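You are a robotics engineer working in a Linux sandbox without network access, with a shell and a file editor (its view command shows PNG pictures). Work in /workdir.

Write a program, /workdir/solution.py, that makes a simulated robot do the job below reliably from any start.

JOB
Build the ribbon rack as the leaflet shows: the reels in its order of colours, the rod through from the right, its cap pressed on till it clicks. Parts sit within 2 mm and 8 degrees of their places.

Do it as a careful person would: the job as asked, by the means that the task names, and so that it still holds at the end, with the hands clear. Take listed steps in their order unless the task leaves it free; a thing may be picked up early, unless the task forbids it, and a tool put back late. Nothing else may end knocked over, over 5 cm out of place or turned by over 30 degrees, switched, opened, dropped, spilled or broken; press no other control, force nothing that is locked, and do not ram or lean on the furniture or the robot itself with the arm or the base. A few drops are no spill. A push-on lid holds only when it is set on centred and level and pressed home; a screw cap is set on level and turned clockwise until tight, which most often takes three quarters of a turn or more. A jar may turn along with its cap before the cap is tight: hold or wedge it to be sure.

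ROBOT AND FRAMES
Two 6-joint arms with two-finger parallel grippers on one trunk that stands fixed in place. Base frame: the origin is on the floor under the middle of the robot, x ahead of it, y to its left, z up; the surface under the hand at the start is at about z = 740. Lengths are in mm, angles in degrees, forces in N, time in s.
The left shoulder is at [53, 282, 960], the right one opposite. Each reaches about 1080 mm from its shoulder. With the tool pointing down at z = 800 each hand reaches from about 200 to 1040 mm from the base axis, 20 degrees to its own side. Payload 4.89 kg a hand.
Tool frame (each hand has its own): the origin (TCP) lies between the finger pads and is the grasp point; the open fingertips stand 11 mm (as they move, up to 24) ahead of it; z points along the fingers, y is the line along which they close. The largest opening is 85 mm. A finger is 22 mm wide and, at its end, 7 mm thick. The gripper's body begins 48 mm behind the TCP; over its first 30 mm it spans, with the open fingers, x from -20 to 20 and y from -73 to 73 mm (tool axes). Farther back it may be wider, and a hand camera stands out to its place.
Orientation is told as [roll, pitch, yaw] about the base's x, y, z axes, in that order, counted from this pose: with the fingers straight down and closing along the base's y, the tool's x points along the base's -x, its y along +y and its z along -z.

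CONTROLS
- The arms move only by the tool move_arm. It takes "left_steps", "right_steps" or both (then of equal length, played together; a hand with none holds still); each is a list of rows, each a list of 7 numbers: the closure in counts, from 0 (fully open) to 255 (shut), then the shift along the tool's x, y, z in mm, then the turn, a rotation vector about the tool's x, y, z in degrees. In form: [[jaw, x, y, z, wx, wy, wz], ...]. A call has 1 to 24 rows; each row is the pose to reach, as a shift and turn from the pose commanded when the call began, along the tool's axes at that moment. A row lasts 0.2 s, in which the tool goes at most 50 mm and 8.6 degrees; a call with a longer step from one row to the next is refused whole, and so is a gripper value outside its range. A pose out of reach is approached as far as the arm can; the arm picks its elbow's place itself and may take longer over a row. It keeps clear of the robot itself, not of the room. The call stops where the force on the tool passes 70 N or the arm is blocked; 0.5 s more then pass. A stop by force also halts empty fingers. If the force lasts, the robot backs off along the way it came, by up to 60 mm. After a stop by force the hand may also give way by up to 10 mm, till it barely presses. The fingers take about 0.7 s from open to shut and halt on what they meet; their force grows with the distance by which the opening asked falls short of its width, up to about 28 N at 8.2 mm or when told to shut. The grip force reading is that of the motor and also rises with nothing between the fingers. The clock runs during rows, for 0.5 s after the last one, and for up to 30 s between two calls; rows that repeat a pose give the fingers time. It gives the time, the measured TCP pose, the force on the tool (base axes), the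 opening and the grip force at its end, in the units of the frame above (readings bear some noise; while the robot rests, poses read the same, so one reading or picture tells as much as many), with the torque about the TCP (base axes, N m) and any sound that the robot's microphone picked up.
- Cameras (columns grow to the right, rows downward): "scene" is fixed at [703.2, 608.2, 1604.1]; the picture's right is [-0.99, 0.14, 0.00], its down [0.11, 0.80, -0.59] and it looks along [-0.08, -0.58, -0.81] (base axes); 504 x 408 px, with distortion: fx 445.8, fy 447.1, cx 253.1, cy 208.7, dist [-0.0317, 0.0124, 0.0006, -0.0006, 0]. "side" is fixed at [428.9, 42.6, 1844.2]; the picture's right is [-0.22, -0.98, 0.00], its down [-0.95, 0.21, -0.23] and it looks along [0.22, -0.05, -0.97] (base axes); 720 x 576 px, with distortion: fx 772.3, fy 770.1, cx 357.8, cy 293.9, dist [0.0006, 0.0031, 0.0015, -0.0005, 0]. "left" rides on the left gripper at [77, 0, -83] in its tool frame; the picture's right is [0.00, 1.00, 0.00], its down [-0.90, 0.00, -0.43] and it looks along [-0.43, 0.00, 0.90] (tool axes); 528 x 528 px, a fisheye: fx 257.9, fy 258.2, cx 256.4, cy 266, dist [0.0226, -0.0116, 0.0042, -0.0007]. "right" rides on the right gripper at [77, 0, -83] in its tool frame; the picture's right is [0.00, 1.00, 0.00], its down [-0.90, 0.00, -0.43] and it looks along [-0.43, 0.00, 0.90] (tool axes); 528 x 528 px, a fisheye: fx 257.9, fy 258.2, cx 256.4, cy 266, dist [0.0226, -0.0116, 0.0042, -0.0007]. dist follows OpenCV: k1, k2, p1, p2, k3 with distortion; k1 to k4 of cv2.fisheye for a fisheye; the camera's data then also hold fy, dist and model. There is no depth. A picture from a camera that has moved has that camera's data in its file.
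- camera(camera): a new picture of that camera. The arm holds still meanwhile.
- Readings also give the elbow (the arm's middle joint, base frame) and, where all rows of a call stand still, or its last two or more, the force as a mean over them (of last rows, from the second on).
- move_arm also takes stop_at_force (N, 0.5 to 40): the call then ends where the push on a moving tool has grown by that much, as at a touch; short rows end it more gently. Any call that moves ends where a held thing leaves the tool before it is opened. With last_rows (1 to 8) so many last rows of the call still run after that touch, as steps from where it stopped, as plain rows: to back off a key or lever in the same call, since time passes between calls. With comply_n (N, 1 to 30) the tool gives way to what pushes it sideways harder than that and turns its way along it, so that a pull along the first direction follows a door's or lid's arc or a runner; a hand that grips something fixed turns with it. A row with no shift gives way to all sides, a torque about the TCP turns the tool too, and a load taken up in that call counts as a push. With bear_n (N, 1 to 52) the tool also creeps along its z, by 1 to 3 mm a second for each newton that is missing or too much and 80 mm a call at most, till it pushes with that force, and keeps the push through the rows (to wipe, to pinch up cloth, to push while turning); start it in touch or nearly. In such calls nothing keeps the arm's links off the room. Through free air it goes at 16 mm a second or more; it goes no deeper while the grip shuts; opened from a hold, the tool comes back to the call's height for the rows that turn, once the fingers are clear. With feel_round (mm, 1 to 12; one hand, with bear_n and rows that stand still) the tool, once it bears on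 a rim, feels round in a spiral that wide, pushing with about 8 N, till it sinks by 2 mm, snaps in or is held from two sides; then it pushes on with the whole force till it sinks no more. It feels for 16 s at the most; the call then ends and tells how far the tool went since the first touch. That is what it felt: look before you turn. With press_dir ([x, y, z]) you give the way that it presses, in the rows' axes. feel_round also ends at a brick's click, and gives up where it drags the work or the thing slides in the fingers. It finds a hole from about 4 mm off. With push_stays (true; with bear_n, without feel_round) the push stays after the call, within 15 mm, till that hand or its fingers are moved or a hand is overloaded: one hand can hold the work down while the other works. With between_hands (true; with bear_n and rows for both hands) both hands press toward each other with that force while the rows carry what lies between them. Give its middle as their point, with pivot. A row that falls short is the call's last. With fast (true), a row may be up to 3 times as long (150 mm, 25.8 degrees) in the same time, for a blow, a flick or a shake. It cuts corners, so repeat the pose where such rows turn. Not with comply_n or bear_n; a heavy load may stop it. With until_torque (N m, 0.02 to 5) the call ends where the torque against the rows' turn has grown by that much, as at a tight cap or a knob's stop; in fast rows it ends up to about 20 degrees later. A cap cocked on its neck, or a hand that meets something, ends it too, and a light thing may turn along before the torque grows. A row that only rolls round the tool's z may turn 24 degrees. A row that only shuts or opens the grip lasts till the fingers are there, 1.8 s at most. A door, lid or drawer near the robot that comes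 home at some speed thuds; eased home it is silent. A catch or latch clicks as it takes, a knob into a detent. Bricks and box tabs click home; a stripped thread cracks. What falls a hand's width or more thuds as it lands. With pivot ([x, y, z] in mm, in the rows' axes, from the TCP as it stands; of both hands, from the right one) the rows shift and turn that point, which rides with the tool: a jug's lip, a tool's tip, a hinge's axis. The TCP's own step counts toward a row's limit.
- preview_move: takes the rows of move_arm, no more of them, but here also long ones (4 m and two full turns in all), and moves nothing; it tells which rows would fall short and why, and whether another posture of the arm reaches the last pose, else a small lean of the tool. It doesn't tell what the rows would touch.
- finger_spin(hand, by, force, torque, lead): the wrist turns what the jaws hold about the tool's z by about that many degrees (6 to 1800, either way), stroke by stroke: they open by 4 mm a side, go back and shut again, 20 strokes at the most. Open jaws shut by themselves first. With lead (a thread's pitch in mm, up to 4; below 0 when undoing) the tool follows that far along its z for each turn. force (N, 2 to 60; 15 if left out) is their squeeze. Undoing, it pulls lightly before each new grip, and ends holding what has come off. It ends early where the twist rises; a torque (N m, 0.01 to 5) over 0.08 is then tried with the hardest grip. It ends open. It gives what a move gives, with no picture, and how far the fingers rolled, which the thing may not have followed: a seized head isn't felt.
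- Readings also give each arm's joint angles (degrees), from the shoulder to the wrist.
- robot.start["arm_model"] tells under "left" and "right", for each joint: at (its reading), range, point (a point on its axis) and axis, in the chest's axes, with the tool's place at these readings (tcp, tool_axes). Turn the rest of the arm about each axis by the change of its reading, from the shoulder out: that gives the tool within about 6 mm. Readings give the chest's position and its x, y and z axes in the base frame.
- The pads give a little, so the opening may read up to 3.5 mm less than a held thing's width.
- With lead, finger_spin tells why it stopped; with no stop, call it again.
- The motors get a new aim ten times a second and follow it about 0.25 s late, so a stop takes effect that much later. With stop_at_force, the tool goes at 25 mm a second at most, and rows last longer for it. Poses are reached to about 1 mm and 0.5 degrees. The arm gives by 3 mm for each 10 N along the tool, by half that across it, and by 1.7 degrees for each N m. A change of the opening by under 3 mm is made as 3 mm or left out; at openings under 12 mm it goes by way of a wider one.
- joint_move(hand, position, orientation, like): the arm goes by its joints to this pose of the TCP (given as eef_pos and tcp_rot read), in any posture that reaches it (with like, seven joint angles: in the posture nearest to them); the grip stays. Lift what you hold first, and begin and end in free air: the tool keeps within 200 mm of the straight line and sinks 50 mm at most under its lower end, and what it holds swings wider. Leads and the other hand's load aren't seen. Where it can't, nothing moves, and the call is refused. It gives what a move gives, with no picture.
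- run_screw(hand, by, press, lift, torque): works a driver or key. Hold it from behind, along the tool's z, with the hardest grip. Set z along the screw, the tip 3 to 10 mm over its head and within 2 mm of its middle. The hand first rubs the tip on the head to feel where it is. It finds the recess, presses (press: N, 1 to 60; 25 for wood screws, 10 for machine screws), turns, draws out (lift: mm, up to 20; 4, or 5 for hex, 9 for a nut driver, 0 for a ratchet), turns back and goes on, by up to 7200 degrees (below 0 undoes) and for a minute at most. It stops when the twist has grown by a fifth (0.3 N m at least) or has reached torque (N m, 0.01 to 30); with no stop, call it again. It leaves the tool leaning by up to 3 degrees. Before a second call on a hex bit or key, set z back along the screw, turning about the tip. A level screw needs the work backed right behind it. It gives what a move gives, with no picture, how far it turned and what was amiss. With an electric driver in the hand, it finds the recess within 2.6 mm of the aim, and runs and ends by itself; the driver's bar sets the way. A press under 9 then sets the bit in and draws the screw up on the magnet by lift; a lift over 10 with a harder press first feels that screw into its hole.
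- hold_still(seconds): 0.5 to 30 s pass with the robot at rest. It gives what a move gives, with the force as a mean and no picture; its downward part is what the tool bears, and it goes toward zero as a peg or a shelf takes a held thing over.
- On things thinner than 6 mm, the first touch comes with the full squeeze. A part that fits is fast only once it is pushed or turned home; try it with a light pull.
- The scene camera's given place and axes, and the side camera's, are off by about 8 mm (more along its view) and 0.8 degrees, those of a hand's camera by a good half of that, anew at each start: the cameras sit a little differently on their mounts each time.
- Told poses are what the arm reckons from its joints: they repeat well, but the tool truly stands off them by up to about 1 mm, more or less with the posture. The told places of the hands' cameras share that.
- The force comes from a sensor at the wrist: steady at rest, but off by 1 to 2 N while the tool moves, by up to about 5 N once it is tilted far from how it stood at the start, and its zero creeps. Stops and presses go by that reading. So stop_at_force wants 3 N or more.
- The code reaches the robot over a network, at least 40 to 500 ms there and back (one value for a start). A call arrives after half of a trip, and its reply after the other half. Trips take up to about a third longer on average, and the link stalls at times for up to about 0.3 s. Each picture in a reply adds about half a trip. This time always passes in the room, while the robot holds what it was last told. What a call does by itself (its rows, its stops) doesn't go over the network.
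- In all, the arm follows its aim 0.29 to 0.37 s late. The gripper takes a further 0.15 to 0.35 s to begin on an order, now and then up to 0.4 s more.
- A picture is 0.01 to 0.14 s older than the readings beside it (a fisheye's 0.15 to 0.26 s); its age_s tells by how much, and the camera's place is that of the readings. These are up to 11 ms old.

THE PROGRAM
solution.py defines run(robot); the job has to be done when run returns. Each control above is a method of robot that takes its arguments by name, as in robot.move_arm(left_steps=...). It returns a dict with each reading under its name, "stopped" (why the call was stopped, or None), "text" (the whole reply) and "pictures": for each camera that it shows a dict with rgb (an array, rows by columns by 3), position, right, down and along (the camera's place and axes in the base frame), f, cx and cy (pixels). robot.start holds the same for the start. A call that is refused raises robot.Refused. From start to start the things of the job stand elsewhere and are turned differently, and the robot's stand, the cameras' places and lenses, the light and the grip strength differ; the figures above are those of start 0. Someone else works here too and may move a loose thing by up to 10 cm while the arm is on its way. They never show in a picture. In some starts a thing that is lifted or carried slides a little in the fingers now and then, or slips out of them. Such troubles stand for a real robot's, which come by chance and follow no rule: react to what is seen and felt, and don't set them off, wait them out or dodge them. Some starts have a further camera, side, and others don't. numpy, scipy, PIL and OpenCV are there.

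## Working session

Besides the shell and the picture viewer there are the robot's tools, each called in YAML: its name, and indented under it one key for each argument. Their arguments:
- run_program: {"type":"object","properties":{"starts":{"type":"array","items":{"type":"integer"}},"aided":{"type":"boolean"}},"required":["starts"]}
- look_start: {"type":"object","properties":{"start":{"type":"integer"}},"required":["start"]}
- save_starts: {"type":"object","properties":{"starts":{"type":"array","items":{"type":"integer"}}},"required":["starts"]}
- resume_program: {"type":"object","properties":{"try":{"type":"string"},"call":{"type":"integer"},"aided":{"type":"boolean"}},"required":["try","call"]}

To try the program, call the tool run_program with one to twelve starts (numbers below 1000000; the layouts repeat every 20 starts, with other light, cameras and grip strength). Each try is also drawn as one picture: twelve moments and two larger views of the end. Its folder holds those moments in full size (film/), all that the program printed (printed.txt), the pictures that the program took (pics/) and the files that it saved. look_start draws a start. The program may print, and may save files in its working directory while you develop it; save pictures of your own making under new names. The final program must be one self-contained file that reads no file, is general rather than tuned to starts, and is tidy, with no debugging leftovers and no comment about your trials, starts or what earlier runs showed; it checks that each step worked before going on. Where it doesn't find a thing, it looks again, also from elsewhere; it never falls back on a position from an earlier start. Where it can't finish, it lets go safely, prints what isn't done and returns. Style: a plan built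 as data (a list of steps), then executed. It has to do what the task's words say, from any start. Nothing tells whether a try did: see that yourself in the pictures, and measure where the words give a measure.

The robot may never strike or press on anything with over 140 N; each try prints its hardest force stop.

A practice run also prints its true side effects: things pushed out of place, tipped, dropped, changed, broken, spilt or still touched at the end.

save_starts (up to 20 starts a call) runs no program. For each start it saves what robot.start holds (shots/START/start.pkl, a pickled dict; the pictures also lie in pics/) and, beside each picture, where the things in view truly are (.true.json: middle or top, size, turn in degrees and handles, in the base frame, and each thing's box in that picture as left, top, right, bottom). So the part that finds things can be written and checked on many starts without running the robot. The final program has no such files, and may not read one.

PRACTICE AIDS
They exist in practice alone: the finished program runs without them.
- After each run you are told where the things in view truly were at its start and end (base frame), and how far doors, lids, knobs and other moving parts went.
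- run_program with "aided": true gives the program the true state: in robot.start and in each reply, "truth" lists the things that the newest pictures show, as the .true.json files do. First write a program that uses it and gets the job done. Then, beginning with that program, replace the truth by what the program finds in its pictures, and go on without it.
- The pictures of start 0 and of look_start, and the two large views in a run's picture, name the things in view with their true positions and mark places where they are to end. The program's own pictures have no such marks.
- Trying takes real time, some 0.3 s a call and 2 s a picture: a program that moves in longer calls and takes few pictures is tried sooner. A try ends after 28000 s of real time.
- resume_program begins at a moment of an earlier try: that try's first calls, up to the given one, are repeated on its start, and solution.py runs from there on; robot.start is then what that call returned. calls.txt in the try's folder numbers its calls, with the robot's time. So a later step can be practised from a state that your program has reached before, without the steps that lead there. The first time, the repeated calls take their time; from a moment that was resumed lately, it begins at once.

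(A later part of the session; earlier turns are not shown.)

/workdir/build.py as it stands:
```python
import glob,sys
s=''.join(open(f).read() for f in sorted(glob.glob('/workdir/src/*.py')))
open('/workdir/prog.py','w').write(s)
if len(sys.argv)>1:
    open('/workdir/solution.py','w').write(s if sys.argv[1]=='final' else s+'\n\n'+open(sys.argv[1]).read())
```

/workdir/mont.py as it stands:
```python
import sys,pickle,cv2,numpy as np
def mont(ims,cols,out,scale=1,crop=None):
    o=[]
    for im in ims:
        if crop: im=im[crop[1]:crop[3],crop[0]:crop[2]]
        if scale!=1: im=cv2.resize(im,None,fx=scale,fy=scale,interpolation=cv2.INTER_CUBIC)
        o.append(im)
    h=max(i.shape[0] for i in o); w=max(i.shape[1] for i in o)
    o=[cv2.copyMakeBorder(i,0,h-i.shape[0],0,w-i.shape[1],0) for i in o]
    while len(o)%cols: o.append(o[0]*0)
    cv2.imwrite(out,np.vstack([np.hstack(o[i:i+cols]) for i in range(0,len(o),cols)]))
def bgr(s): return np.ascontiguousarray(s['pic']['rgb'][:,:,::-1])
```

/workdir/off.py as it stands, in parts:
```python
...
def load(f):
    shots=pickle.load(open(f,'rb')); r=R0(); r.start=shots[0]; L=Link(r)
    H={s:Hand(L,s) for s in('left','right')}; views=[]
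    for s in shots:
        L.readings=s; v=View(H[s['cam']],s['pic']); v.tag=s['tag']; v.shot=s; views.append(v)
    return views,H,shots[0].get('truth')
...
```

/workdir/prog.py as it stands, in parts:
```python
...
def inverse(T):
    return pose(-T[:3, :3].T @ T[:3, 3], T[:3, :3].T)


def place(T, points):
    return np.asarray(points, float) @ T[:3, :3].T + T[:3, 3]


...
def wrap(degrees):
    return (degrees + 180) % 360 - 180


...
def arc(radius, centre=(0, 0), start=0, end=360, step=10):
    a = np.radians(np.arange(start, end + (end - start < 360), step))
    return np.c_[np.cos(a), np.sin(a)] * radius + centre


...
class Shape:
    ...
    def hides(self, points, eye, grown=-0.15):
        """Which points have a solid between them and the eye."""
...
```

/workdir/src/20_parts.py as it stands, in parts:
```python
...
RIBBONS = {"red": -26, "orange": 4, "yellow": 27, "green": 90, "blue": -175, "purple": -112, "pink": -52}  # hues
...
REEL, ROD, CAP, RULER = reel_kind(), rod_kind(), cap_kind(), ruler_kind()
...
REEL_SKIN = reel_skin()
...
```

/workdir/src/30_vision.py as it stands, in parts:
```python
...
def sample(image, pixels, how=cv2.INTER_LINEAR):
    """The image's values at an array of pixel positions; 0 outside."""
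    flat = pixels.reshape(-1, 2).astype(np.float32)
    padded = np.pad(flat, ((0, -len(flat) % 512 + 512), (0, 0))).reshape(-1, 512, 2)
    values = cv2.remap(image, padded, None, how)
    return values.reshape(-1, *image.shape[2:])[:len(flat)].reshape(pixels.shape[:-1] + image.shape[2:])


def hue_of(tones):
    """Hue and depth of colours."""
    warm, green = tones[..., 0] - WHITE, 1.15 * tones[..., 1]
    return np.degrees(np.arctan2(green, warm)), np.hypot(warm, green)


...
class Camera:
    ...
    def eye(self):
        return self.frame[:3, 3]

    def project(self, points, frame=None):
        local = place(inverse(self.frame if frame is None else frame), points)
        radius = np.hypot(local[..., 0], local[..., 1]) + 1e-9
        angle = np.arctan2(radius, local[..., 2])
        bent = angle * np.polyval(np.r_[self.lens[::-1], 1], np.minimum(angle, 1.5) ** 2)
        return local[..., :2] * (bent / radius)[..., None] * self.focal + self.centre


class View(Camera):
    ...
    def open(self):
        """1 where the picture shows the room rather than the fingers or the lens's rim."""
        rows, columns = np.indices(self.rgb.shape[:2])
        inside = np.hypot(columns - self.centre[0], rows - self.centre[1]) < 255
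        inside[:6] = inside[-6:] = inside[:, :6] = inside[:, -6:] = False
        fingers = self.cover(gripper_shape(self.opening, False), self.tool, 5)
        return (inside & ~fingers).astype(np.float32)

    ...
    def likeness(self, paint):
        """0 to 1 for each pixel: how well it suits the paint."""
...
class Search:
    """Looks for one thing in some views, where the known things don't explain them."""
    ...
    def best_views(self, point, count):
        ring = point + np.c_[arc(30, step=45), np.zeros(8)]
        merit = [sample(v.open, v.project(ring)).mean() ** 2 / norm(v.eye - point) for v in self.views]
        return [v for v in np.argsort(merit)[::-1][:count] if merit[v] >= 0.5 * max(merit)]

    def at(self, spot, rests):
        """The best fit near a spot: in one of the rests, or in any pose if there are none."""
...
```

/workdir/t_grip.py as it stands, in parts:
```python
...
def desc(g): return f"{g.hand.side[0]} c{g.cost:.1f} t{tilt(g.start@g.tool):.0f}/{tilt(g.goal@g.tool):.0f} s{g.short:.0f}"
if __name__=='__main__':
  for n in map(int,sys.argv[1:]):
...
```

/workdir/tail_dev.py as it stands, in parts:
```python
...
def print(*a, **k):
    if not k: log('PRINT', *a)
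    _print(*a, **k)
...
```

```bash
cd /workdir && cat src/50*.py; cat t_hue0.py t_hue1.py pv.py
```

```text
# --------------------------------------------------------------------------
# The bench: what stands where, and how the hands get about and look at it
# --------------------------------------------------------------------------
PARKED = pose((420, -520, 1020), DOWN)
HEADROOM = 12.0
SHOWN = 0.55                        # share of a part's edges that show when it is there


class Bench:
    def __init__(self, robot):
        link = Link(robot)
        self.left, self.right = self.hands = Hand(link, "left"), Hand(link, "right")
        things = [Thing("leaflet", ROOM), Thing("base", BASE, "wood"), Thing("holder", HOLDER),
                  Thing("stand", STAND), Thing("rod", ROD, "dark"), Thing("cap", CAP, "dark"),
                  Thing("ruler", RULER, "brass")]
        things += [Thing(f"{side} cheek", CHEEK, "dark") for side in ("left", "right")]
        things += [Thing(f"divider {n}", DIVIDER, "pale") for n in range(1, 7)]
        things += [Thing(f"{colour} reel", REEL, colour) for colour in RIBBONS]
        self.things = {thing.name: thing for thing in things}
        self.base, self.room = self.things["base"], self.things["leaflet"]
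        self.table = None           # x and y ranges of the table top
        self.done = set()           # titles of the steps that are done
        self.askew = itertools.cycle((0, 30, -30))      # each search looks from other sides than the last

    def known(self, *without):
        placed = (t for t in self.things.values() if t.pose is not None and t not in without)
        return [t for t in placed if t.leeway is not None or t is self.base]

    def riders(self, thing):
        """The parts that go with a thing: for the base, those that sit in it."""
        return [t for t in self.things.values() if t.seat is not None and thing is self.base]

    def surroundings(self, thing, *without):
        """What a search for a thing takes as given; the stand may have moved with the rod."""
        return self.known(thing, *self.riders(thing), *[self.things["stand"]] * (thing.kind is ROD), *without)

    def searcher(self, thing, views):
        whole, riders = thing, self.riders(thing)
        if riders:
            shape = Shape().add(thing.shape, pose())
            for part in riders:
                shape.add(part.shape, part.seat)
            whole = Thing("rack", Kind(shape.done(), thing.kind.rests), thing.paint)
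        return Search(whole, views, self.surroundings(thing))

    def other(self, hand):
        return self.right if hand is self.left else self.left

    def note(self, thing, at, leeway=RESTING):
        """Records where a thing is; what sits in the base goes with the base."""
        thing.pose, thing.leeway = at, leeway
        for part in self.riders(thing):
            part.pose = at @ part.seat

    def lose(self, thing):
        thing.leeway = thing.seat = None
        self.done.discard(thing.name)

    # ---- room to move ----

    def skyline(self, *without):
        """How high things stand on the table map, each made wider by the headroom."""
        heights = np.zeros(TableMap.SIZE, np.float32)
        hulls = [place(t.pose, hull) for t in self.known(*without) for hull in t.shape.hulls]
        for hull in sorted(hulls, key=lambda h: h[:, 2].max()):
            if hull[:, 2].max() < TABLE + 300:
                outline = cv2.convexHull(TableMap.cells(hull).astype(np.int32))
                cv2.fillConvexPoly(heights, outline, float(hull[:, 2].max() - TABLE))
        return TableMap.widened(heights, HEADROOM)

    def arm_room(self, hand, tool, skyline):
        """Clearance of the arm behind a tool pose; below 0 where it does not reach."""
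        posture = hand.posture(tool)
        if posture.strain > 1:
            return -1.0
        under = posture.joints[:, None] + LINK_RADIUS * BOWL
        over = under[..., 2] - TABLE - sample(skyline, TableMap.cells(under), cv2.INTER_NEAREST)
        beside = ROOM.shape.distance(place(inverse(self.room.pose), posture.joints)) - LINK_RADIUS
        return min(over.min(), beside.min()) - 8

    def clearance(self, shape, poses, *without):
        """Least distance of a shape at some poses from the known things, up to 12 mm."""
        margins = {thing: 8 * (thing is self.room) for thing in self.known(*without)}
        return min([12] + [clearance(shape, poses, t.shape, t.pose, 12 + m) - m for t, m in margins.items()])

    def travel(self, hand, goal):
        """Goes to a pose, as high over the table as the things on the way demand."""
        if not self.other(hand).busy:
            self.park(self.other(hand))
        self.cross(hand, goal)

    def park(self, hand):
        if gap(hand.tool, hand.sided(PARKED))[0] > 20:
            self.cross(hand, hand.sided(PARKED))

    def cross(self, hand, goal):
        skyline = self.skyline(hand.load)
        points = hand.shape.points[::2]
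        if hand.load:
            points = np.vstack([points, place(hand.held, hand.load.shape.points)])
        for _ in range(3):
            path = hand.sweep(hand.tool, goal)
            needs = []
            for tool in path:
                arm = hand.posture(tool).joints[:, None] + LINK_RADIUS * BOWL
                body = np.vstack([place(tool, points), arm.reshape(-1, 3)])
                ground = TABLE + sample(skyline, TableMap.cells(body), cv2.INTER_NEAREST)
                needs.append(max(0, (ground + HEADROOM - body[:, 2]).max()))
            needs = maximum_filter1d(needs, 7)
            lifts = np.minimum(np.maximum.accumulate(needs), np.maximum.accumulate(needs[::-1])[::-1])
            way = [shifted(tool, lift * Z) for tool, lift in zip(path, lifts)]
            hand.move(*way[:-1:3], way[-1], goal, mm=45)
            distance, angle = gap(hand.tool, goal)
            if distance < 3 and angle < 1.5:
                return
        raise Setback(f"the {hand.side} hand did not get where it was sent")

    # ---- looking ----

    def viewpoint(self, hand, target, distance, yaw, slant):
        """The free pose nearest to one whose camera looks at a point along yaw, slanted from straight down."""
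        skyline, options = self.skyline(), []
        for turned, leaned, farther in itertools.product(range(-180, 180, 15), (0, 12, -12, 25, 40), (0, 50)):
            tool = turn(Z, yaw + turned) @ turn(Y, 25 - slant - leaned) @ pose(axes=DOWN)
            tool = shifted(tool, target - place(tool @ CAMERA, (0, -0.1 * distance, distance + farther)))
            options.append((abs(turned) + 2 * abs(leaned) + farther, tool))
        shape, other = gripper_shape(85), self.other(hand)
        bulky = [(ROOM.shape, self.room.pose)] + [(other.shape, other.tool)] * other.busy
        for _, tool in sorted(options, key=lambda option: option[0]):
            points = place(tool, shape.points)
            over = points[:, 2] - TABLE - sample(skyline, TableMap.cells(points), cv2.INTER_NEAREST)
            if (over.min() > 15 and self.arm_room(hand, tool, skyline) > 10
                    and all(clearance(shape, [tool], *obstacle, 30) >= 30 for obstacle in bulky)):
                return tool
        raise Setback(f"the {hand.side} hand finds no place to look from")

    def look_at(self, hand, target, distance, yaw, slant):
        hand.set_jaw(0 if hand.load else 85)
        self.travel(hand, self.viewpoint(hand, np.asarray(target, float), distance, yaw, slant))
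        return hand.look()

    def overview(self, height=975):
        """Pictures of the whole table."""
        views = []
        for hand, ys in ((self.right, (-180, -460)), (self.left, (100, 380))):
            hand.set_jaw(85)
            for x, y in ((500, ys[0]), (760, ys[0]), (760, ys[1]), (500, ys[1])):
                tool = pose((x, y, height), DOWN)
                if self.room.leeway is None:
                    hand.move(tool)
                else:
                    self.travel(hand, tool)
                views.append(hand.look())
            hand.move(hand.sided(PARKED))
        return views

    def refined(self, thing, views, at, leeway):
        """A fit of a thing from a pose that is close to the true one."""
        guess = Guess(thing.shape, at, leeway, self.base.pose[:3, :3])
        fit(views, [guess], [(t.shape, t.pose) for t in self.known(thing)], (3, 2, 1.5))
        return guess

    def shows(self, thing, views, mm, degrees):
        """Tells whether the views show a thing about where it was, in whatever way, and if so updates its pose."""
        search = self.searcher(thing, views)
        guess = search.near(thing.pose, mm, degrees, thing.leeway)
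        if guess.quality < 0.7 and thing is not self.base:
            rival = search.at(place(thing.pose, thing.kind.filling.mean(0))[:2], thing.kind.rests)
            rival.merit -= self.doubt(thing, rival, search)
            guess = rival if rival.merit > max(SURE, guess.merit + 0.1) else guess
        if guess.likely:
            self.note(thing, guess.pose, guess.leeway)
            if thing is self.base:
                level = on_table(*guess.pose[:2, 3], heading(guess.pose))
                self.note(thing, self.refined(thing, views, level, SETTLED).pose)
        return guess.likely

    def sight(self, thing, views, mm=4, degrees=3):
        """Updates a thing's pose from some views; it counts as lost if they do not show it."""
        if not self.shows(thing, views, mm, degrees):
            self.lose(thing)
            raise Setback(f"the {thing.name} is not where it was")

    def in_rack(self, thing, views):
        """The best fit of a part at its place in the rack."""
        starts = (self.base.pose @ nudged(thing.home, np.array([x, 0, 0, 0, lean, 0]), 6 * Z)
                  for x in thing.kind.track for lean in thing.kind.sway)
        guess = max((self.refined(thing, views, at, SEATED) for at in starts), key=lambda guess: guess.quality)
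        guess.merit, guess.leeway = SURE + guess.quality - SHOWN, LOOSE
        return guess

    def shows_in_rack(self, thing, views):
        """Tells whether the views show a part at its place in the rack, and if so notes it there."""
        guess = self.in_rack(thing, views)
        if guess.merit > SURE:
            self.note(thing, guess.pose, LOOSE)
        return guess.merit > SURE

    def shows_held(self, hand, views):
        """Tells whether the views show the hand's load, and if so notes how it lies in the fingers."""
        thing = hand.load
        guess = self.searcher(thing, views).near(thing.pose, 4, 6, thing.kind.slip, hand.tool[:3, :3])
        if guess.likely:
            thing.pose, hand.held = guess.pose, inverse(hand.tool) @ guess.pose
        return guess.likely

    def measure(self, hand, views):
        """Finds the held part and the base; a hand over the rack stands back if its load hides too much."""
        if not self.shows_held(hand, views):
            raise Setback(f"the {hand.load.name} does not show in the fingers")
        if hand.load.kind is ROD:
            self.sight(self.base, views, 2, 1)
        elif not self.shows(self.base, views, 2, 1):
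            here = hand.tool
            self.sight(self.base, [self.look_at(hand, self.base.middle, 290, heading(here) + 180, 25)], 2, 1)
            self.travel(hand, here)

    def search(self, thing, views, rests, around=None):
        """Fits of a thing at the likeliest spots, the best first."""
        area = TableMap.area(*self.table)
        if around is not None:
            area &= TableMap.area(*np.repeat(around[:2], 2) + (-150, 150, -150, 150))
        search = self.searcher(thing, views)
        spots = search.spots(area, 16 if thing.paint is None else 5 if rests else 3)
        guesses = [search.at(spot, rests) for spot in spots + ([] if around is None else [around[:2]])]
        if around is not None and rests and thing is not self.base:
            guesses += [search.near(thing.pose, 4, 4, LOOSE), search.below(thing.pose)]
        if thing.home is not None and thing.kind in PLATES:
            guesses.append(search.tipped(self.base.pose @ thing.home))
        for guess in guesses:
            guess.merit -= self.doubt(thing, guess, search)
        if thing.home is not None:
            guesses.append(self.in_rack(thing, views))
        return sorted(guesses, key=lambda guess: -guess.merit)

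    def doubt(self, thing, guess, search):
        """What speaks against a fit: a wrong hue, or a place that is off the table or taken up already."""
        x0, x1, y0, y1 = self.table
        middle = place(guess.pose, thing.shape.middle)[:2]
        outside = norm(middle - np.clip(middle, (x0 + 20, y0), (x1, y1)))
        sunk = 0 if guess.leeway is RESTING else TABLE - place(guess.pose, thing.shape.corners)[:, 2].min()
        slotted = sunk < -3 and (abs(guess.pose[2, 0]) < 0.2 if thing.kind in PLATES else thing.kind is RULER)
        holders = [self.base, self.things["holder"]] if slotted else []
        others = self.surroundings(thing, self.room, *holders)
        overlap = -min([0] + [clearance(thing.kind.bulk, [guess.pose], t.kind.bulk, t.pose) for t in others])
        hue = abs(wrap(search.hue(guess.pose) - RIBBONS[thing.paint])) if thing.paint in RIBBONS else 0
        return outside / 10 + max(0, sunk - 2) / 4 + max(0, overlap - 3) / 4 + max(0, hue - 16) / 15

    def find(self, thing):
        """Looks for a lost thing: where it was last seen, then from elsewhere, then all over the table."""
        views, around = [], None if thing.pose is None else place(thing.pose, thing.kind.filling.mean(0))
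        askew = next(self.askew)
        for look in range(3 if around is None else 0, 4):
            if look < 3:
                hand = self.left if around[1] > 0 else self.right
                yaw = (0, 90, -90)[look] * (-1 if hand is self.left else 1) + askew
                views.append(self.look_at(hand, (*around[:2], TABLE + 20), 240, yaw, 15 if look else 5))
                if thing is not self.base and self.base.leeway is not None and norm(around - self.base.middle) < 220:
                    self.shows(self.base, views, 8, 4)
            else:
                views, around = views + self.overview(950), None
            guesses = self.search(thing, views, thing.kind.rests, around)
            if look and thing is not self.base and all(guess.merit < SURE + 0.5 for guess in guesses):
                guesses += self.search(thing, views, None, around)
            best = max(guesses, key=lambda guess: guess.merit + 0.1 * (guess.leeway is RESTING), default=None)
            if best and (best.merit > SURE if look else best.merit > SURE + 0.3 and best.leeway is RESTING):
                return self.note(thing, best.pose, best.leeway)
        raise Setback(f"the {thing.name} is nowhere to be seen")


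from pv import *
from ov import states,bench_at,view_at
import re
D={}
runs=sorted(os.path.basename(r) for r in glob.glob('runs/0*') if re.match('0(13|15|16|18|19|25|29)',os.path.basename(r)))[int(sys.argv[1])::2]
def S_(views,others=()):
    s=Search(Thing('reel',REEL),[],[]); s.views=views; s.others=list(others); return s
for run in runs:
    start=int(run.split('start')[1]); fs=files_of(run)
    if len(fs)<9: continue
    try:
        b=blank(); V=[file_view(b,f) for f in fs[:8]]; rack=None
        try: S=states(run)
        except Exception: S=None
        if S and max(S)>60:
            L=open(f'runs/{run}/log.txt').read(); n=int(re.search(r'\[(\d+) \d+s\] STEP standing',L)[1]); s=bench_at(S[n])
            for h,o in zip(b.hands,s.hands): h.mount,h.offset=o.mount,o.offset
            P=[min((t.pose for t in s.things.values() if t.kind is REEL),key=lambda p:norm(p[:3,3]-q)) for q in true_reels(start)]
            m=re.search(r'\[(\d+) \d+s\] STEP the check before the rod',L)
            if m:
                ns=[int(x) for x in re.findall(r'\[(\d+) \d+s\]   sight base',L[m.end():])[:3]]
                cams=[int(l.split()[0]) for l in open(f'runs/{run}/calls.txt') if 'camera' in l]; n=ns[1]; n0=cams[cams.index(n)-1]
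                r,v=view_at(run,n,S); _,v0=view_at(run,n0,S)
                rack=[S_([v0,v],[(t.shape,t.pose) for t in r.known()]).hue(r.things[f'{c} reel'].pose) for c in RIBBONS]
        else:
            P=[]
            for p in true_reels(start):
                g=Guess(REEL.shape,pose(p)@turn(Y,-90),RESTING); fit([V[i] for i in S_(V).best_views(p,3)],[g],[],(6,4,2)); P.append(g.pose)
        D[run]=[S_(V).hue(p) for p in P],rack
    except Exception as e: print(run,repr(e))
pickle.dump(D,open(f'v/hue{sys.argv[1]}.pkl','wb')); print(len(D))
from off import *
D={**pickle.load(open('v/hue0.pkl','rb')),**pickle.load(open('v/hue1.pkl','rb'))}
H=np.array(list(RIBBONS.values()))
for k,w in enumerate(('survey','rack')):
    runs=[r for r in D if D[r][k] is not None]
    hue=np.array([D[r][k] for r in runs]); e=wrap(hue-H)
    bad=[r for r,h in zip(runs,hue) if (linear_sum_assignment(wrap(h[None]-H[:,None])**2)[1]!=range(7)).any()]
    h=H+e
    print(w,len(runs),'bad',bad,'gaps',[int((h[:,a]-h[:,b]).min()) for a,b in((1,0),(2,1),(0,6),(6,5),(5,4),(3,2))])
    print('   err',' '.join(f'{c[:3]} {e[:,i].min():.0f}..{np.median(e[:,i]):.0f}..{e[:,i].max():.0f}' for i,c in enumerate(RIBBONS)))
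    for i in np.argsort(-np.abs(e).max(1))[:4]: print('    ',runs[i],e[i].round())
# views from a run's picture files alone (no states needed)
from off import *
import json,os
from PIL import Image
def blank():
    r=R0(); r.start=pickle.load(open('/workdir/shots/0/start.pkl','rb')); return Bench(r)
def file_view(b,f,width=85):
    j=json.load(open(f[:-4]+'.json')); j['rgb']=np.array(Image.open(f).convert('RGB')); side=f[:-4].split('_')[-1]
    h=getattr(b,side); axes=np.array([j['right'],j['down'],j['along']]).T@CAMERA[:3,:3].T
    h.link.readings[side+'_eef_pos']=list(np.array(j['position'])-axes@CAMERA[:3,3]); h.link.readings[side+'_width']=width
    return View(h,j)
def files_of(run):
    fs=sorted(glob.glob(f'/workdir/runs/{run}/pics/*.png'),key=lambda f:int(f.split('/')[-1].split('_')[0]))
    return [f for f in fs if not f.split('/')[-1].startswith('000')]
def true_reels(start):
    T=json.load(open(f'/workdir/shots/{start%20}/pics/000_side.true.json' if os.path.exists(f'/workdir/shots/{start%20}/pics/000_side.true.json') else f'/workdir/shots/{start%20}/pics/000_scene.true.json'))
    T=T if isinstance(T,list) else T['things']
    return [np.array(t['centre']) for t in T if t['name']=='ribbon reel']
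```

```bash
cd /workdir && export OMP_NUM_THREADS=1 OPENBLAS_NUM_THREADS=1 && python3 - <<'E'
s=open('t_hue0.py').read()
s=s.replace("for run in runs:","""def raw(self,at):
    out=[]
    for v in self.best_views(at[:3,3],3):
        view=self.views[v]; points=place(at,REEL_SKIN); idx=np.arange(len(points))
        for shape,where in [(REEL.shape,at)]+self.others:
            back=inverse(where); k=~shape.hides(place(back,points),place(back,view.eye)); points=points[k]; idx=idx[k]
        px=view.project(points)
        out.append(np.c_[sample(view.tones,px),sample(view.rgb,px),sample(view.open,px),sample(view.likeness('table'),px),idx,np.full(len(idx),v)])
    return np.vstack(out).astype(np.float32)
Search.hue=raw
for run in runs:""",1).replace("v/hue{","v/raw{")
open('t_hue2.py','w').write(s)
E
python3 build.py >/dev/null; (time python3 t_hue2.py 0) > /tmp/h0 2>&1 & (cd /workdir; sleep 2; python3 t_hue2.py 1) > /tmp/h1 2>&1; wait; cat /tmp/h0 /tmp/h1
```

```text
32

real	0m26.651s
user	0m25.976s
sys	0m0.422s
32
```

```bash
cd /workdir && export OMP_NUM_THREADS=1 OPENBLAS_NUM_THREADS=1 && cat > t_hue3.py <<'E'
from off import *
D={**pickle.load(open('v/raw0.pkl','rb')),**pickle.load(open('v/raw1.pkl','rb'))}
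H=np.array(list(RIBBONS.values()))
def report(name,f,detail=0):
  print('==',name)
  for k,w in enumerate(('survey','rack')):
    runs=[r for r in D if D[r][k] is not None]
    T=np.array([[f(a) for a in D[r][k]] for r in runs]); hue,depth=hue_of(T); e=wrap(hue-H)
    bad=[r for r,h in zip(runs,hue) if (linear_sum_assignment(wrap(h[None]-H[:,None])**2)[1]!=range(7)).any()]
    h=H+e
    print(w,len(runs),'bad',bad,'gaps',[int((h[:,a]-h[:,b]).min()) for a,b in((1,0),(2,1),(0,6),(6,5),(5,4),(3,2))])
    print('   err',' '.join(f'{c[:3]} {e[:,i].min():.0f}..{np.median(e[:,i]):.0f}..{e[:,i].max():.0f}' for i,c in enumerate(RIBBONS)))
    if detail:
      print('   depth',' '.join(f'{c[:3]} {depth[:,i].min():.2f}..{np.median(depth[:,i]):.2f}..{depth[:,i].max():.2f}' for i,c in enumerate(RIBBONS)))
      print('   L',' '.join(f'{c[:3]} {T[:,i,2].min():.2f}..{np.median(T[:,i,2]):.2f}..{T[:,i,2].max():.2f}' for i,c in enumerate(RIBBONS)))
      for i in np.argsort(-np.abs(e).max(1))[:3]: print('    ',runs[i],e[i].round())
def mk(clip=245,table=True,dark=True,pct=60,ribbon=False):
    def f(a):
        ok=(a[:,3:6].max(1)<clip)&(a[:,6]>0.9)
        if table: ok&=a[:,7]<0.5
        if dark: ok&=a[:,2]>-1.5
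        if ribbon: ok&=a[:,8]<5*len(arc(25.7))
        t=np.vstack([np.zeros((1,3)),a[ok,:3]]); d=hue_of(t)[1]
        return np.median(t[d>=np.percentile(d,pct)],0)
    return f
if __name__=='__main__':
    report('60',mk(),1); report('0',mk(pct=0),1); report('30',mk(pct=30)); report('ribbon 0',mk(pct=0,ribbon=True),1); report('ribbon 50',mk(pct=50,ribbon=True))
E
python3 t_hue3.py
```

```text
== 60
survey 64 bad [] gaps [23, 16, 10, 34, 45, 60]
   err red -18..-1..0 ora -13..-2..2 yel -8..-4..0 gre -7..1..7 blu -3..-1..3 pur -16..-1..6 pin -25..-4..11
   depth red 0.76..1.18..1.38 ora 0.89..1.16..1.47 yel 0.56..0.97..1.42 gre 0.51..0.60..0.67 blu 0.70..0.88..1.11 pur 0.48..0.62..0.67 pin 0.24..0.38..0.48
   L red -1.11..-0.33..-0.14 ora -0.87..-0.40..0.09 yel -0.72..-0.35..0.34 gre -0.44..-0.27..0.15 blu -1.08..-0.24..-0.03 pur -0.88..-0.19..0.08 pin -0.57..-0.25..0.42
     029_start200 [ -3.  -1.  -1.   6.  -2.   0. -25.]
     018_start107 [-18. -13.  -8.   7.   2. -15. -19.]
     015_start92 [ -1.  -8.  -5.   1.   0. -16. -16.]
rack 39 bad ['015_start92', '016_start99', '019_start113', '013_start84', '016_start90'] gaps [29, 8, -7, 66, 61, 65]
   err red -2..-1..1 ora -1..2..4 yel -11..-5..-3 gre -1..3..7 blu -6..-3..3 pur -2..1..7 pin 8..17..34
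   depth red 1.31..1.50..1.68 ora 1.22..1.48..1.74 yel 0.87..1.33..1.59 gre 0.68..0.74..0.77 blu 0.34..0.96..1.08 pur 0.55..0.69..0.74 pin 0.41..0.50..0.63
   L red -0.97..-0.67..-0.39 ora -0.71..-0.43..-0.03 yel -0.77..-0.27..0.11 gre -0.79..-0.53..-0.19 blu -0.66..-0.34..-0.09 pur -0.55..-0.21..-0.01 pin -0.65..-0.20..0.24
     016_start99 [  1.   4. -10.  -1.  -3.   2.  34.]
     013_start84 [-1.  3. -3.  4. -2.  2. 30.]
     016_start90 [ -1.   3. -11.  -1.  -5.   2.  29.]
== 0
survey 64 bad [] gaps [22, 18, 13, 40, 48, 57]
   err red -14..-3..0 ora -15..-5..1 yel -8..-4..5 gre -6..2..13 blu -3..0..5 pur -16..-2..7 pin -18..-3..10
   depth red 0.45..0.99..1.25 ora 0.41..0.88..1.36 yel 0.19..0.63..1.28 gre 0.40..0.54..0.59 blu 0.61..0.79..0.91 pur 0.41..0.55..0.63 pin 0.14..0.27..0.46
   L red -0.60..-0.31..-0.16 ora -0.58..-0.25..0.04 yel -0.49..-0.09..0.27 gre -0.47..-0.25..0.02 blu -0.86..-0.21..-0.04 pur -0.48..-0.18..-0.05 pin -0.37..-0.02..0.38
     015_start92 [ -2. -10.   1.   4.  -1. -16. -18.]
     016_start97 [ -8. -12.  -6.  10.   5.  -9. -17.]
     018_start107 [-14. -15.  -8.   8.   3.  -9. -11.]
rack 39 bad ['013_start85', '015_start92', '016_start94', '016_start99', '018_start107', '019_start113', '019_start115', '019_start117', '013_start82', '016_start90', '018_start110', '019_start112', '025_start126'] gaps [16, 9, -4, 42, -98, 62]
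   err red -1..1..11 ora -3..-2..3 yel -16..-13..-2 gre -7..-2..6 blu -180..9..173 pur -5..4..44 pin 10..20..40
   depth red 0.89..1.17..1.35 ora 0.62..0.89..1.28 yel 0.34..0.57..1.08 gre 0.41..0.51..0.60 blu 0.01..0.08..0.82 pur 0.15..0.36..0.54 pin 0.23..0.40..0.48
   L red -0.84..-0.60..-0.30 ora -0.64..-0.37..-0.05 yel -0.58..-0.28..0.02 gre -0.67..-0.32..-0.19 blu -0.58..-0.33..-0.09 pur -0.42..-0.22..-0.08 pin -0.36..0.02..0.34
     015_start92 [  11.   -3.  -14.   -1. -180.   44.   40.]
     019_start115 [   3.   -2.  -14.   -3. -179.   34.   17.]
     013_start85 [  7.  -1. -12.   1. 173.  27.  24.]
== 30
survey 64 bad [] gaps [22, 17, 15, 37, 47, 59]
   err red -14..-1..0 ora -14..-3..1 yel -8..-4..3 gre -7..1..11 blu -3..-0..3 pur -16..-1..6 pin -17..-4..10
rack 39 bad ['013_start85', '013_start87', '015_start92', '016_start99', '013_start84', '016_start90'] gaps [26, 6, -6, 45, -115, 61]
   err red -2..-1..1 ora -3..-0..3 yel -15..-9..-0 gre -4..0..5 blu -16..-2..176 pur -5..1..44 pin 9..18..33
== ribbon 0
survey 64 bad [] gaps [23, 21, 12, 35, 38, 60]
   err red -22..-5..-1 ora -14..-7..-4 yel -8..-5..-2 gre -7..12..26 blu -1..1..5 pur -20..-11..-1 pin -37..-4..8
   depth red 0.30..0.72..0.99 ora 0.45..0.82..1.14 yel 0.17..0.66..1.00 gre 0.26..0.38..0.48 blu 0.65..0.78..0.96 pur 0.31..0.47..0.56 pin 0.11..0.28..0.40
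   L red -0.94..-0.57..-0.34 ora -0.70..-0.47..-0.12 yel -0.49..-0.21..0.20 gre -0.91..-0.61..-0.23 blu -1.11..-0.82..-0.20 pur -0.91..-0.57..-0.28 pin -0.55..-0.18..0.24
     015_start97 [-22. -11.  -8.  18.   2. -13. -37.]
     029_start200 [-10.  -9.  -3.  18.  -0. -10. -34.]
     018_start107 [-14. -14.  -8.  26.   3. -18. -11.]
rack 39 bad ['016_start90'] gaps [24, 10, -2, 51, 54, 61]
   err red -2..-0..3 ora -3..0..4 yel -10..-5..-1 gre -4..0..11 blu -2..-0..8 pur -5..1..8 pin -7..13..29
   depth red 1.09..1.33..1.51 ora 0.87..1.31..1.50 yel 0.90..1.28..1.50 gre 0.45..0.57..0.67 blu 0.44..0.82..0.93 pur 0.43..0.57..0.63 pin 0.16..0.40..0.50
   L red -0.85..-0.59..-0.29 ora -0.59..-0.33..0.01 yel -0.40..-0.16..0.16 gre -0.72..-0.37..-0.20 blu -0.60..-0.32..-0.09 pur -0.45..-0.16..0.00 pin -0.19..0.12..0.41
     016_start90 [  0.   0. -10.  -2.  -1.   2.  29.]
     015_start92 [ 3. -2. -9. -0.  8.  4. 29.]
     016_start99 [  1.  -0. -10.  -3.  -2.   0.  24.]
== ribbon 50
survey 64 bad [] gaps [26, 19, 11, 36, 44, 64]
   err red -16..-6..-1 ora -13..-5..-1 yel -8..-5..-3 gre -2..15..29 blu -4..-0..4 pur -17..-11..-2 pin -36..-5..8
rack 39 bad ['015_start92', '016_start90'] gaps [29, 14, -3, 64, 62, 66]
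   err red -2..-1..1 ora -1..3..4 yel -7..-4..-2 gre -1..3..6 blu -5..-4..0 pur -2..1..2 pin 5..12..29
```

```bash
cd /workdir && export OMP_NUM_THREADS=1 OPENBLAS_NUM_THREADS=1 && cat > t_hue4.py <<'E'
from t_hue3 import *
f=mk()
T={k:np.array([[f(a) for a in D[r][k]] for r in D if D[r][k] is not None]) for k in (0,1)}
for H,DEP in (([-26,4,27,90,-175,-112,-52],[1.25,1.25,1.05,0.65,0.9,0.64,0.42]),([-28,3,23,92,-176,-113,-48],[1.25,1.25,1.05,0.65,0.9,0.64,0.42])):
  H=np.array(H);DEP=np.array(DEP)
  for s in (30,45,60):
    for k in (0,1):
        hue,dep=hue_of(T[k]); E=np.hypot(wrap(hue[:,:,None]-H),s*np.log(dep[:,:,None]/DEP))
        own=E[:,range(7),range(7)]; oth=np.where(np.eye(7)>0,999,E)
        bad=sum((linear_sum_assignment(e**2)[1]!=range(7)).any() for e in E)
        marg=min((e[i,j]**2+e[j,i]**2-e[i,i]**2-e[j,j]**2) for e in E for i in range(7) for j in range(i))
        print(s,k,'bad',bad,'margin',int(marg),'single wrong',(E.argmin(2)!=range(7)).sum(),'own max',own.max(0).round(),'p95',np.percentile(own,95).round(),'other min',oth.min((0,2)).round())
E
python3 t_hue4.py
```

```text
30 0 bad 0 margin 835 single wrong 1 own max [23. 16. 20. 10.  7. 16. 25.] p95 12.0 other min [20. 20. 18. 58. 61. 48. 33.]
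30 1 bad 0 margin 498 single wrong 7 own max [ 9. 11. 13.  9. 29.  8. 36.] p95 20.0 other min [30. 22. 12. 63. 61. 54. 22.]
45 0 bad 0 margin 847 single wrong 1 own max [28. 19. 29. 13. 11. 16. 28.] p95 16.0 other min [28. 22. 18. 61. 62. 49. 43.]
45 1 bad 0 margin 598 single wrong 2 own max [13. 16. 19. 10. 44.  9. 39.] p95 23.0 other min [30. 23. 12. 64. 61. 55. 32.]
60 0 bad 0 margin 839 single wrong 0 own max [34. 23. 39. 16. 15. 20. 35.] p95 20.0 other min [30. 23. 18. 64. 62. 51. 49.]
60 1 bad 0 margin 599 single wrong 9 own max [18. 20. 25. 12. 58. 11. 42.] p95 25.0 other min [31. 23. 12. 66. 62. 56. 42.]
30 0 bad 0 margin 739 single wrong 1 own max [21. 15. 19.  9.  8. 15. 29.] p95 13.0 other min [18. 18. 19. 62. 60. 49. 32.]
30 1 bad 0 margin 444 single wrong 2 own max [ 9. 11. 12.  7. 29.  9. 33.] p95 17.0 other min [29. 18. 13. 67. 60. 58. 23.]
45 0 bad 0 margin 735 single wrong 0 own max [27. 19. 29. 12. 11. 16. 30.] p95 16.0 other min [27. 19. 19. 65. 61. 50. 44.]
45 1 bad 0 margin 543 single wrong 1 own max [14. 16. 19.  9. 44. 10. 35.] p95 19.0 other min [29. 19. 13. 68. 60. 59. 32.]
60 0 bad 0 margin 705 single wrong 0 own max [33. 23. 38. 15. 15. 19. 37.] p95 20.0 other min [29. 19. 19. 68. 61. 52. 49.]
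60 1 bad 0 margin 500 single wrong 0 own max [18. 21. 25. 11. 58. 12. 39.] p95 23.0 other min [30. 20. 13. 69. 61. 60. 42.]
```

```bash
cd /workdir && cat src/60*.py src/70*.py
```

```text
# --------------------------------------------------------------------------
# Choosing a grip that suits both where a part lies and where it is to go
# --------------------------------------------------------------------------
STEEPEST = 66.0                     # greatest tilt of the tool
LOOK_FROM = 50.0                    # height over a grip from which the part is looked at


@dataclass
class Grip:
    hand: Hand
    tool: np.ndarray                # the tool's pose in the part's frame
    start: np.ndarray               # the part's pose now, rolled to suit if it is round
    goal: np.ndarray                # the part's pose where it is to go
    short: float                    # how far short of the goal the fingers have to let go
    cost: float


def tilt(tools):
    return np.degrees(np.arccos(np.clip(-tools[..., 2, 2], -1, 1)))


def holds_of(pinch):
    """Tool poses in the part's frame, and how far down the list of holds each one is."""
    tools, ranks = [], []
    for (rank, (x, z, bite)), angle, flip in itertools.product(enumerate(pinch.holds), range(96), pinch.flips):
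        reach = pose((0, 0, bite - fingertip(pinch.width)))
        tools.append(pinch.frame @ pose((x, 0, z)) @ turn(Y, 3.75 * angle) @ turn(Z, flip) @ reach)
        ranks.append(rank)
    return np.array(tools), np.array(ranks)


def pad_contact(pinch, tool, bite):
    """Length of the patch over which the pads bear on the part, some way in from their tips."""
    x0, x1, z0, z1 = pinch.face
    x, z = np.meshgrid(np.arange(x0, x1 + 0.1, 0.5), np.arange(z0, z1 + 0.1, 0.5))
    local = place(inverse(tool) @ pinch.frame, np.c_[x.ravel(), 0 * x.ravel(), z.ravel()])
    tip = fingertip(pinch.width)
    under = local[(np.abs(local[:, 0]) < 10.5) & (local[:, 2] < tip - bite) & (local[:, 2] > tip - 36)]
    return norm(np.ptp(under, axis=0)) if len(under) else 0.0


def tightness(room, least):
    return np.inf if room < least else 0.04 * max(0, 7 - room) ** 2


def choose_grip(bench, thing, start, pinch, goals, way, hands=None):
    """The cheapest grip that brings a thing from a pose to one of some goals along a last way, or None."""
    kind, skyline = thing.kind, bench.skyline(thing)
    holds, ranks = holds_of(pinch)
    perched = bench.clearance(kind.shape, [start], thing) < 3
    starts = np.array([start @ turn(X, roll) for roll in range(0, 360 if kind.round else 1, 15)])
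    goals = np.array(goals)
    picking, placing = (tilt(poses[:, None] @ holds) for poses in (starts, goals))
    costs = ((picking[:, None] / 30) ** 2 + (placing[None] / 30) ** 2 + 0.4 * ranks
             + np.where((picking[:, None] > STEEPEST) | (placing[None] > STEEPEST), np.inf, 0))
    shut, loose, wide = (gripper_shape(opening) for opening in (pinch.width, pinch.loose, pinch.wide))

    @functools.lru_cache(maxsize=None)
    def raised(s, h):
        """The hold, lifted clear of what the part lies on."""
        tool = starts[s] @ holds[h]
        lift = max(0, TABLE + 1.2 - place(tool, shut.corners)[:, 2].min())
        if kind.round and picking[s, h] > 45 and abs(start[2, 0]) > 0.9:
            lift = max(lift, 0.2 * np.ptp(pinch.face[:2]))
        if perched:
            lack = 1.8 - bench.clearance(shut, [shifted(tool, lift * Z)], thing)
            lift += lack if 0 < lack < 12 else 0
        return tuple(np.round(starts[s][2, :3] * lift, 1))

    @functools.lru_cache(maxsize=None)
    def contact_cost(h, lift):
        hold = shifted(holds[h], lift)
        length = pad_contact(pinch, hold, 3 if kind.round else 0.5)
        fouled = min(clearance(fingers, [hold], kind.shape, pose()) for fingers in (loose, wide))
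        return np.inf if length < 5 or fouled < 0.8 else (8 / length) ** 2

    @functools.lru_cache(maxsize=None)
    def pick_cost(s, h):
        tool = starts[s] @ shifted(holds[h], raised(s, h))
        if any(gap(tool, old)[0] < 6 and gap(tool, old)[1] < 12 for old in thing.spurned):
            return np.inf
        column = [shifted(tool, up * Z) for up in (0, 12, 28, LOOK_FROM)]
        return tightness(bench.clearance(wide, column, thing), 1.0)

    @functools.lru_cache(maxsize=None)
    def place_cost(g, h, lift):
        tool = goals[g] @ shifted(holds[h], lift)

        def room_to_let_go(short):
            at = shifted(tool, short * unit(way))
            room = bench.clearance(loose, [at], thing)
            fits = place(at, shut.corners)[:, 2].min() > TABLE + 0.5 and room > (1.5 if kind.short < 20 else 5)
            return room * fits

        if not room_to_let_go(kind.short):
            return np.inf, 0
        short = next(short for short in np.linspace(0, kind.short, 12) if room_to_let_go(short))
        rest = [shifted(tool, share * way) for share in (0.3, 0.6, 1) if share * norm(way) > short]
        room = min(room_to_let_go(short), bench.clearance(shut, rest, thing))
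        return tightness(room, 0.8) + 1.5 * short / kind.short, short

    @functools.lru_cache(maxsize=None)
    def arm_cost(hand, at_goal, index, h, lift):
        tool = (goals if at_goal else starts)[index] @ shifted(holds[h], lift)
        ends = tool, shifted(tool, way if at_goal else LOOK_FROM * Z)
        if min(bench.arm_room(hand, end, skyline) for end in ends) < 0:
            return np.inf
        return max(hand.posture(end).strain for end in ends) ** 6 + max(0, hand.sided(tool)[1, 3]) / 200

    best = Grip(None, None, None, None, 0, 40.0)
    for s, g, h in zip(*np.unravel_index(np.argsort(costs, axis=None), costs.shape)):
        if costs[s, g, h] >= best.cost:
            break
        lift = raised(s, h)
        for hand in (hands or bench.hands) if pick_cost(s, h) < np.inf else ():
            cost = costs[s, g, h] + pick_cost(s, h)
            for extra in (lambda: arm_cost(hand, False, s, h, lift), lambda: contact_cost(h, lift),
                          lambda: arm_cost(hand, True, g, h, lift), lambda: place_cost(g, h, lift)[0]):
                cost += extra() if cost < best.cost else 0
            if cost < best.cost:
                hold = shifted(holds[h], lift)
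                cost += abs(hand.posture(starts[s] @ hold).roll - hand.posture(goals[g] @ hold).roll) / 300
            if cost < best.cost:
                best = Grip(hand, hold, starts[s], goals[g], place_cost(g, h, lift)[1], cost)
    return best if best.hand else None


# --------------------------------------------------------------------------
# Taking parts up, setting them down and letting them into their seats
# --------------------------------------------------------------------------
GUARD = 6.0                         # N at which a careful move stops
NUDGES = 0.6 * np.array([(0, 0), (0, 0), (1, 0), (-1, 0), (0, 1), (0, -1), (1, 1), (-1, -1), (1, -1), (-1, 1)])


def close_by(A, B, mm, degrees):
    distance, angle = gap(A, B)
    return distance < mm and angle < degrees


def off_the_table(tool, pinch):
    lowest = place(tool, gripper_shape(pinch.width).corners)[:, 2].min()
    return shifted(tool, max(0, TABLE + 1.2 - lowest) * Z)


def squared(held, hold):
    """A part's pose in the tool's frame, once the closing pads have centred it and set it square."""
    spin = rotation_vector(held[:3, :3] @ hold[:3, :3])[1]
    return pose(place(held, hold[:3, 3]) * (1, 0, 1)) @ turn(Y, spin) @ inverse(hold)


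def draw_out(bench, hand):
    """Draws a part that has just been gripped sideways from under whatever overhangs it."""
    thing = hand.load
    snug = min(0, bench.clearance(thing.shape, [thing.pose], thing))

    def room(shifts):
        moves = np.array([pose(shift) for shift in shifts])
        return min(bench.clearance(thing.shape, moves @ thing.pose, thing),
                   bench.clearance(hand.shape, moves @ hand.tool, thing))

    def merit(step):
        aside, up = room([step / 3, 2 * step / 3, step]), room(step + np.outer(range(6, 60, 6), Z))
        return min(aside - snug, 0.5) + min(up, 5) - norm(step) / 30

    if room(np.outer(range(6, 60, 6), Z)) < snug - 1:
        steps = [np.array([*side, 2]) for mm in (12, 24, 36) for side in arc(mm, step=30)]
        hand.move(shifted(hand.tool, max(steps, key=merit)), mm=5, guard=GUARD)


def take(bench, thing, pinch, goals, way, hands=None):
    """Picks a thing up with a grip that suits one of the goals. Gives the grip, or None if there is none."""
    for _ in range(4):
        grip = choose_grip(bench, thing, thing.pose, pinch, goals, way, hands)
        if grip is None:
            return None
        hand, thing.pose = grip.hand, grip.start
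        hand.set_jaw(pinch.wide)
        thing.spurned.append(grip.start @ grip.tool)
        bench.travel(hand, shifted(grip.start @ grip.tool, LOOK_FROM * Z))
        bench.sight(thing, [hand.look()])
        if not close_by(thing.pose, grip.start, 4, 5):
            thing.spurned.pop()
            continue
        tool = off_the_table(thing.pose @ grip.tool, pinch)
        hand.move(shifted(tool, 0.8 * LOOK_FROM * Z), tool, mm=5, guard=GUARD)
        bench.sight(thing, [hand.look()])
        tool = off_the_table(thing.pose @ grip.tool, pinch)
        if not close_by(hand.tool, tool, 1.5, 3) and close_by(hand.tool, tool, 5, 6):
            hand.move(tool, mm=2.5, guard=GUARD)
        if close_by(hand.tool, tool, 2.5, 4):
            hand.fingers(0)
            if max(-4, 2 - pinch.width) < hand.width - pinch.width < 2.5:
                hand.load, hand.pinch, hand.held = thing, pinch, squared(inverse(hand.tool) @ thing.pose, grip.tool)
                thing.seat = None
                draw_out(bench, hand)
                return grip
            hand.fingers(pinch.wide)
        hand.move(shifted(hand.tool, LOOK_FROM * Z))
    raise Setback(f"the {thing.name} could not be gripped")


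def release(bench, hand, leeway):
    """Lets go, lifts the hand clear and looks where the part has stayed."""
    thing, hand.load = hand.load, None
    thing.leeway, thing.spurned = leeway, []
    hand.fingers(hand.pinch.loose)
    hand.move(shifted(hand.tool, 12 * Z), shifted(hand.tool, 60 * Z), mm=20)
    return hand.look()


def elbow_room(bench, thing, points):
    """How far each of some points is from the other things and from the table's edge."""
    free = np.uint8((bench.skyline(thing) == 0) & TableMap.area(*bench.table))
    return sample(cv2.distanceTransform(free, cv2.DIST_L2, 5), TableMap.cells(points)) * TableMap.CELL


def free_spots(bench, thing, wish, margin=45):
    """Places within both hands' reach with room for a thing and a hand round it, the nearest first."""
    spots = np.array(list(itertools.product(range(420, 760, 20), range(-260, 261, 20))), float)
    lack = np.maximum(0, thing.shape.radius + margin - elbow_room(bench, thing, spots))
    return spots[np.argsort(norm(spots - wish[:2], axis=1) + 12 * lack)]


def resting_poses(kind, spot, rests):
    yaws = range(0, 360, 60) if kind.shape.radius < 60 else (90, -90)
    return [on_table(*spot, yaw) @ shifted(rest, -place(rest, kind.shape.middle) * (1, 1, 0)) @ twin
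            for rest in rests for twin in kind.twins for yaw in yaws]


def set_down(bench, hand, goal):
    """Puts what the hand holds on the table."""
    thing = hand.load
    bench.travel(hand, shifted(goal @ inverse(hand.held), 18 * Z))
    if thing is not bench.base:
        bench.shows_held(hand, [hand.look()])
    tool = off_the_table(goal @ inverse(hand.held), hand.pinch)
    hand.move(shifted(tool, 8 * Z), tool, mm=3, guard=GUARD)
    thing.pose = goal
    bench.sight(thing, [release(bench, hand, RESTING)])


def put_away(bench, hand):
    """Puts what the hand holds on a free place: in a stable way if the grip allows one, else as it hangs."""
    thing, skyline = hand.load, bench.skyline(hand.load)
    spots = free_spots(bench, thing, thing.middle)
    for spot in spots[:40:4]:
        goals = resting_poses(thing.kind, spot, hand.pinch.onto)
        if thing.kind.round:
            goals = [goal @ turn(X, roll) for goal in goals for roll in range(0, 360, 30)]
        for goal in sorted(goals, key=lambda goal: gap(goal, thing.pose)[1] + 3 * tilt(goal @ inverse(hand.held))):
            tool = goal @ inverse(hand.held)
            if (tilt(tool) < STEEPEST and off_the_table(tool, hand.pinch)[2, 3] - tool[2, 3] < 12
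                    and bench.arm_room(hand, tool, skyline) > 0 and bench.clearance(hand.shape, [tool], thing) > 5):
                return set_down(bench, hand, goal)
    lowest = place(thing.pose, thing.shape.corners)[:, 2].min()
    set_down(bench, hand, shifted(thing.pose, (*(spots[0] - thing.middle[:2]), TABLE - lowest)))


def drag(bench, thing):
    """Bears on a thing with shut fingers and draws it by a free way toward more room. Tells whether it could."""
    skyline, points = bench.skyline(thing), place(thing.pose, thing.shape.points)
    top = pose((*thing.middle[:2], points[norm((points - thing.middle)[:, :2], axis=1) < 13, 2].max()))

    def room(step):
        return bench.clearance(thing.shape, [shifted(thing.pose, step * i / 12) for i in range(1, 13)], thing)

    snug = min(1, room(0 * X))
    steps = [np.array([*side, 0]) for mm in (15, 35, 60) for side in arc(mm, step=15)]
    steps = sorted((step for step in steps if room(step) > snug - 1),
                   key=lambda step: -elbow_room(bench, thing, points + step).mean())
    hands = sorted(bench.hands, key=lambda hand: hand.sided(top)[1, 3])
    for step, lean, hand, yaw in itertools.product(steps[:6], (0, 15, 30), hands, range(0, 360, 30)):
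        tool = top @ turn(Z, yaw) @ turn(Y, lean) @ pose(fingertip(0) * Z, DOWN)
        way = [shifted(tool, shift) for shift in (LOOK_FROM * Z, 20 * Z, 0 * Z, step / 2, step)]
        reached = min(bench.arm_room(hand, at, skyline) for at in way) > 0
        if reached and bench.clearance(gripper_shape(0), way, thing) > 2:
            hand.set_jaw(0)
            bench.travel(hand, way[0])
            hand.move(way[1], shifted(tool, -4 * Z), mm=3, guard=GUARD)
            bearing = shifted(hand.tool, -2.5 * Z)
            hand.move(bearing, shifted(bearing, step), mm=4, guard=3 * GUARD)
            hand.move(shifted(hand.tool, LOOK_FROM * Z), mm=20)
            return True
    return False


def move_aside(bench, thing, handy):
    """Lays a thing in the open, if possible in a handy pose; where there is no room for any pinch, drags it."""
    spots = free_spots(bench, thing, np.array([540, 40]))[:12:8]

    @functools.lru_cache(maxsize=None)
    def goals(pinch, picky):
        poses = [goal for spot in spots for goal in resting_poses(thing.kind, spot, pinch.onto)]
        return [goal for goal in poses if not picky or handy(goal)]

    for picky, slack, pinch in itertools.product((True, False), (18, 8), thing.kind.pinches):
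        grip = goals(pinch, picky) and take(bench, thing, replace(pinch, slack=slack), goals(pinch, picky), 18 * Z)
        if grip:
            return set_down(bench, grip.hand, grip.goal)
    dragged = drag(bench, thing)
    thing.leeway, thing.spurned = None, []
    if not dragged:
        raise Setback(f"no hand can get at the {thing.name}")


def seat_error(bench, thing):
    """Shift along the rack's axes, and angle, by which a part is off its place."""
    now, home, kind = inverse(bench.base.pose) @ thing.pose, thing.home, thing.kind
    ways = [now @ twin for twin in kind.twins]
    angle = min(gap(rolled_like(way, home) if kind.round else way, home)[1] for way in ways)
    return place(now, kind.shape.middle) - place(home, kind.shape.middle), angle


def sits(bench, thing, play=(0, 0, 0)):
    shift, angle = seat_error(bench, thing)
    return norm(np.maximum(np.abs(shift) - play - thing.kind.play * X, 0)) < 1.8 and angle < 7


def fetch(bench, thing, hands=None):
    """Takes a thing so that it can go to its seat; the grip's goal is given in the rack's frame."""
    kind = thing.kind
    for _ in range(4):
        if thing.leeway is None:
            bench.find(thing)
        rack = bench.base.pose
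        goals = [rack @ thing.home @ turn(X, lean) @ twin for lean in kind.leans for twin in kind.twins]
        errand = kind.pinches[0], goals, rack[:3, :3] @ kind.approach, hands
        grip = take(bench, thing, *errand)
        if grip:
            grip.goal = inverse(rack) @ grip.goal
            return grip
        move_aside(bench, thing, lambda at: choose_grip(bench, thing, at, *errand))
    raise Setback(f"no grip brings the {thing.name} to its seat")


def tool_at(bench, grip, shift):
    """The tool's pose with the held part shifted off its seat along the rack's axes."""
    return bench.base.pose @ shifted(grip.goal, shift) @ inverse(grip.hand.held)


def line_up(bench, grip, shift, pictures=None):
    """Measures part and base and corrects the hand, till the part stands at a shift from its seat."""
    for _ in range(4):
        bench.measure(grip.hand, pictures() if pictures else [grip.hand.look()])
        tool = tool_at(bench, grip, shift)
        settled, near = (close_by(grip.hand.tool, tool, *limits) for limits in ((2, 1.2), (12, 15)))
        if near:
            grip.hand.move(tool, mm=20)
        else:
            bench.travel(grip.hand, tool)
        if settled:
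            break
    if not near:
        raise Setback(f"the {grip.hand.load.name} cannot be lined up with its seat")


def let_in(bench, grip):
    """Lowers the held part into its seat; after a touch on the way it lifts and lines up anew."""
    hand, thing = grip.hand, grip.hand.load
    above = np.array(thing.kind.approach, float)
    bench.travel(hand, tool_at(bench, grip, above))
    for nudge in NUDGES * max(1, thing.kind.play):
        line_up(bench, grip, above + (*nudge, 0))
        depths = np.r_[above[2]:14:-5, 14:grip.short:-2.5, grip.short]
        hand.move(*(tool_at(bench, grip, (*nudge, depth)) for depth in depths[1:]), mm=5.1, guard=GUARD)
        left = seat_error(bench, thing)[0][2]
        if left < thing.kind.short + 1:
            return
        hand.move(shifted(hand.tool, (above[2] - left) * Z), mm=15)
    raise Setback(f"the {thing.name} does not go into its seat")
```

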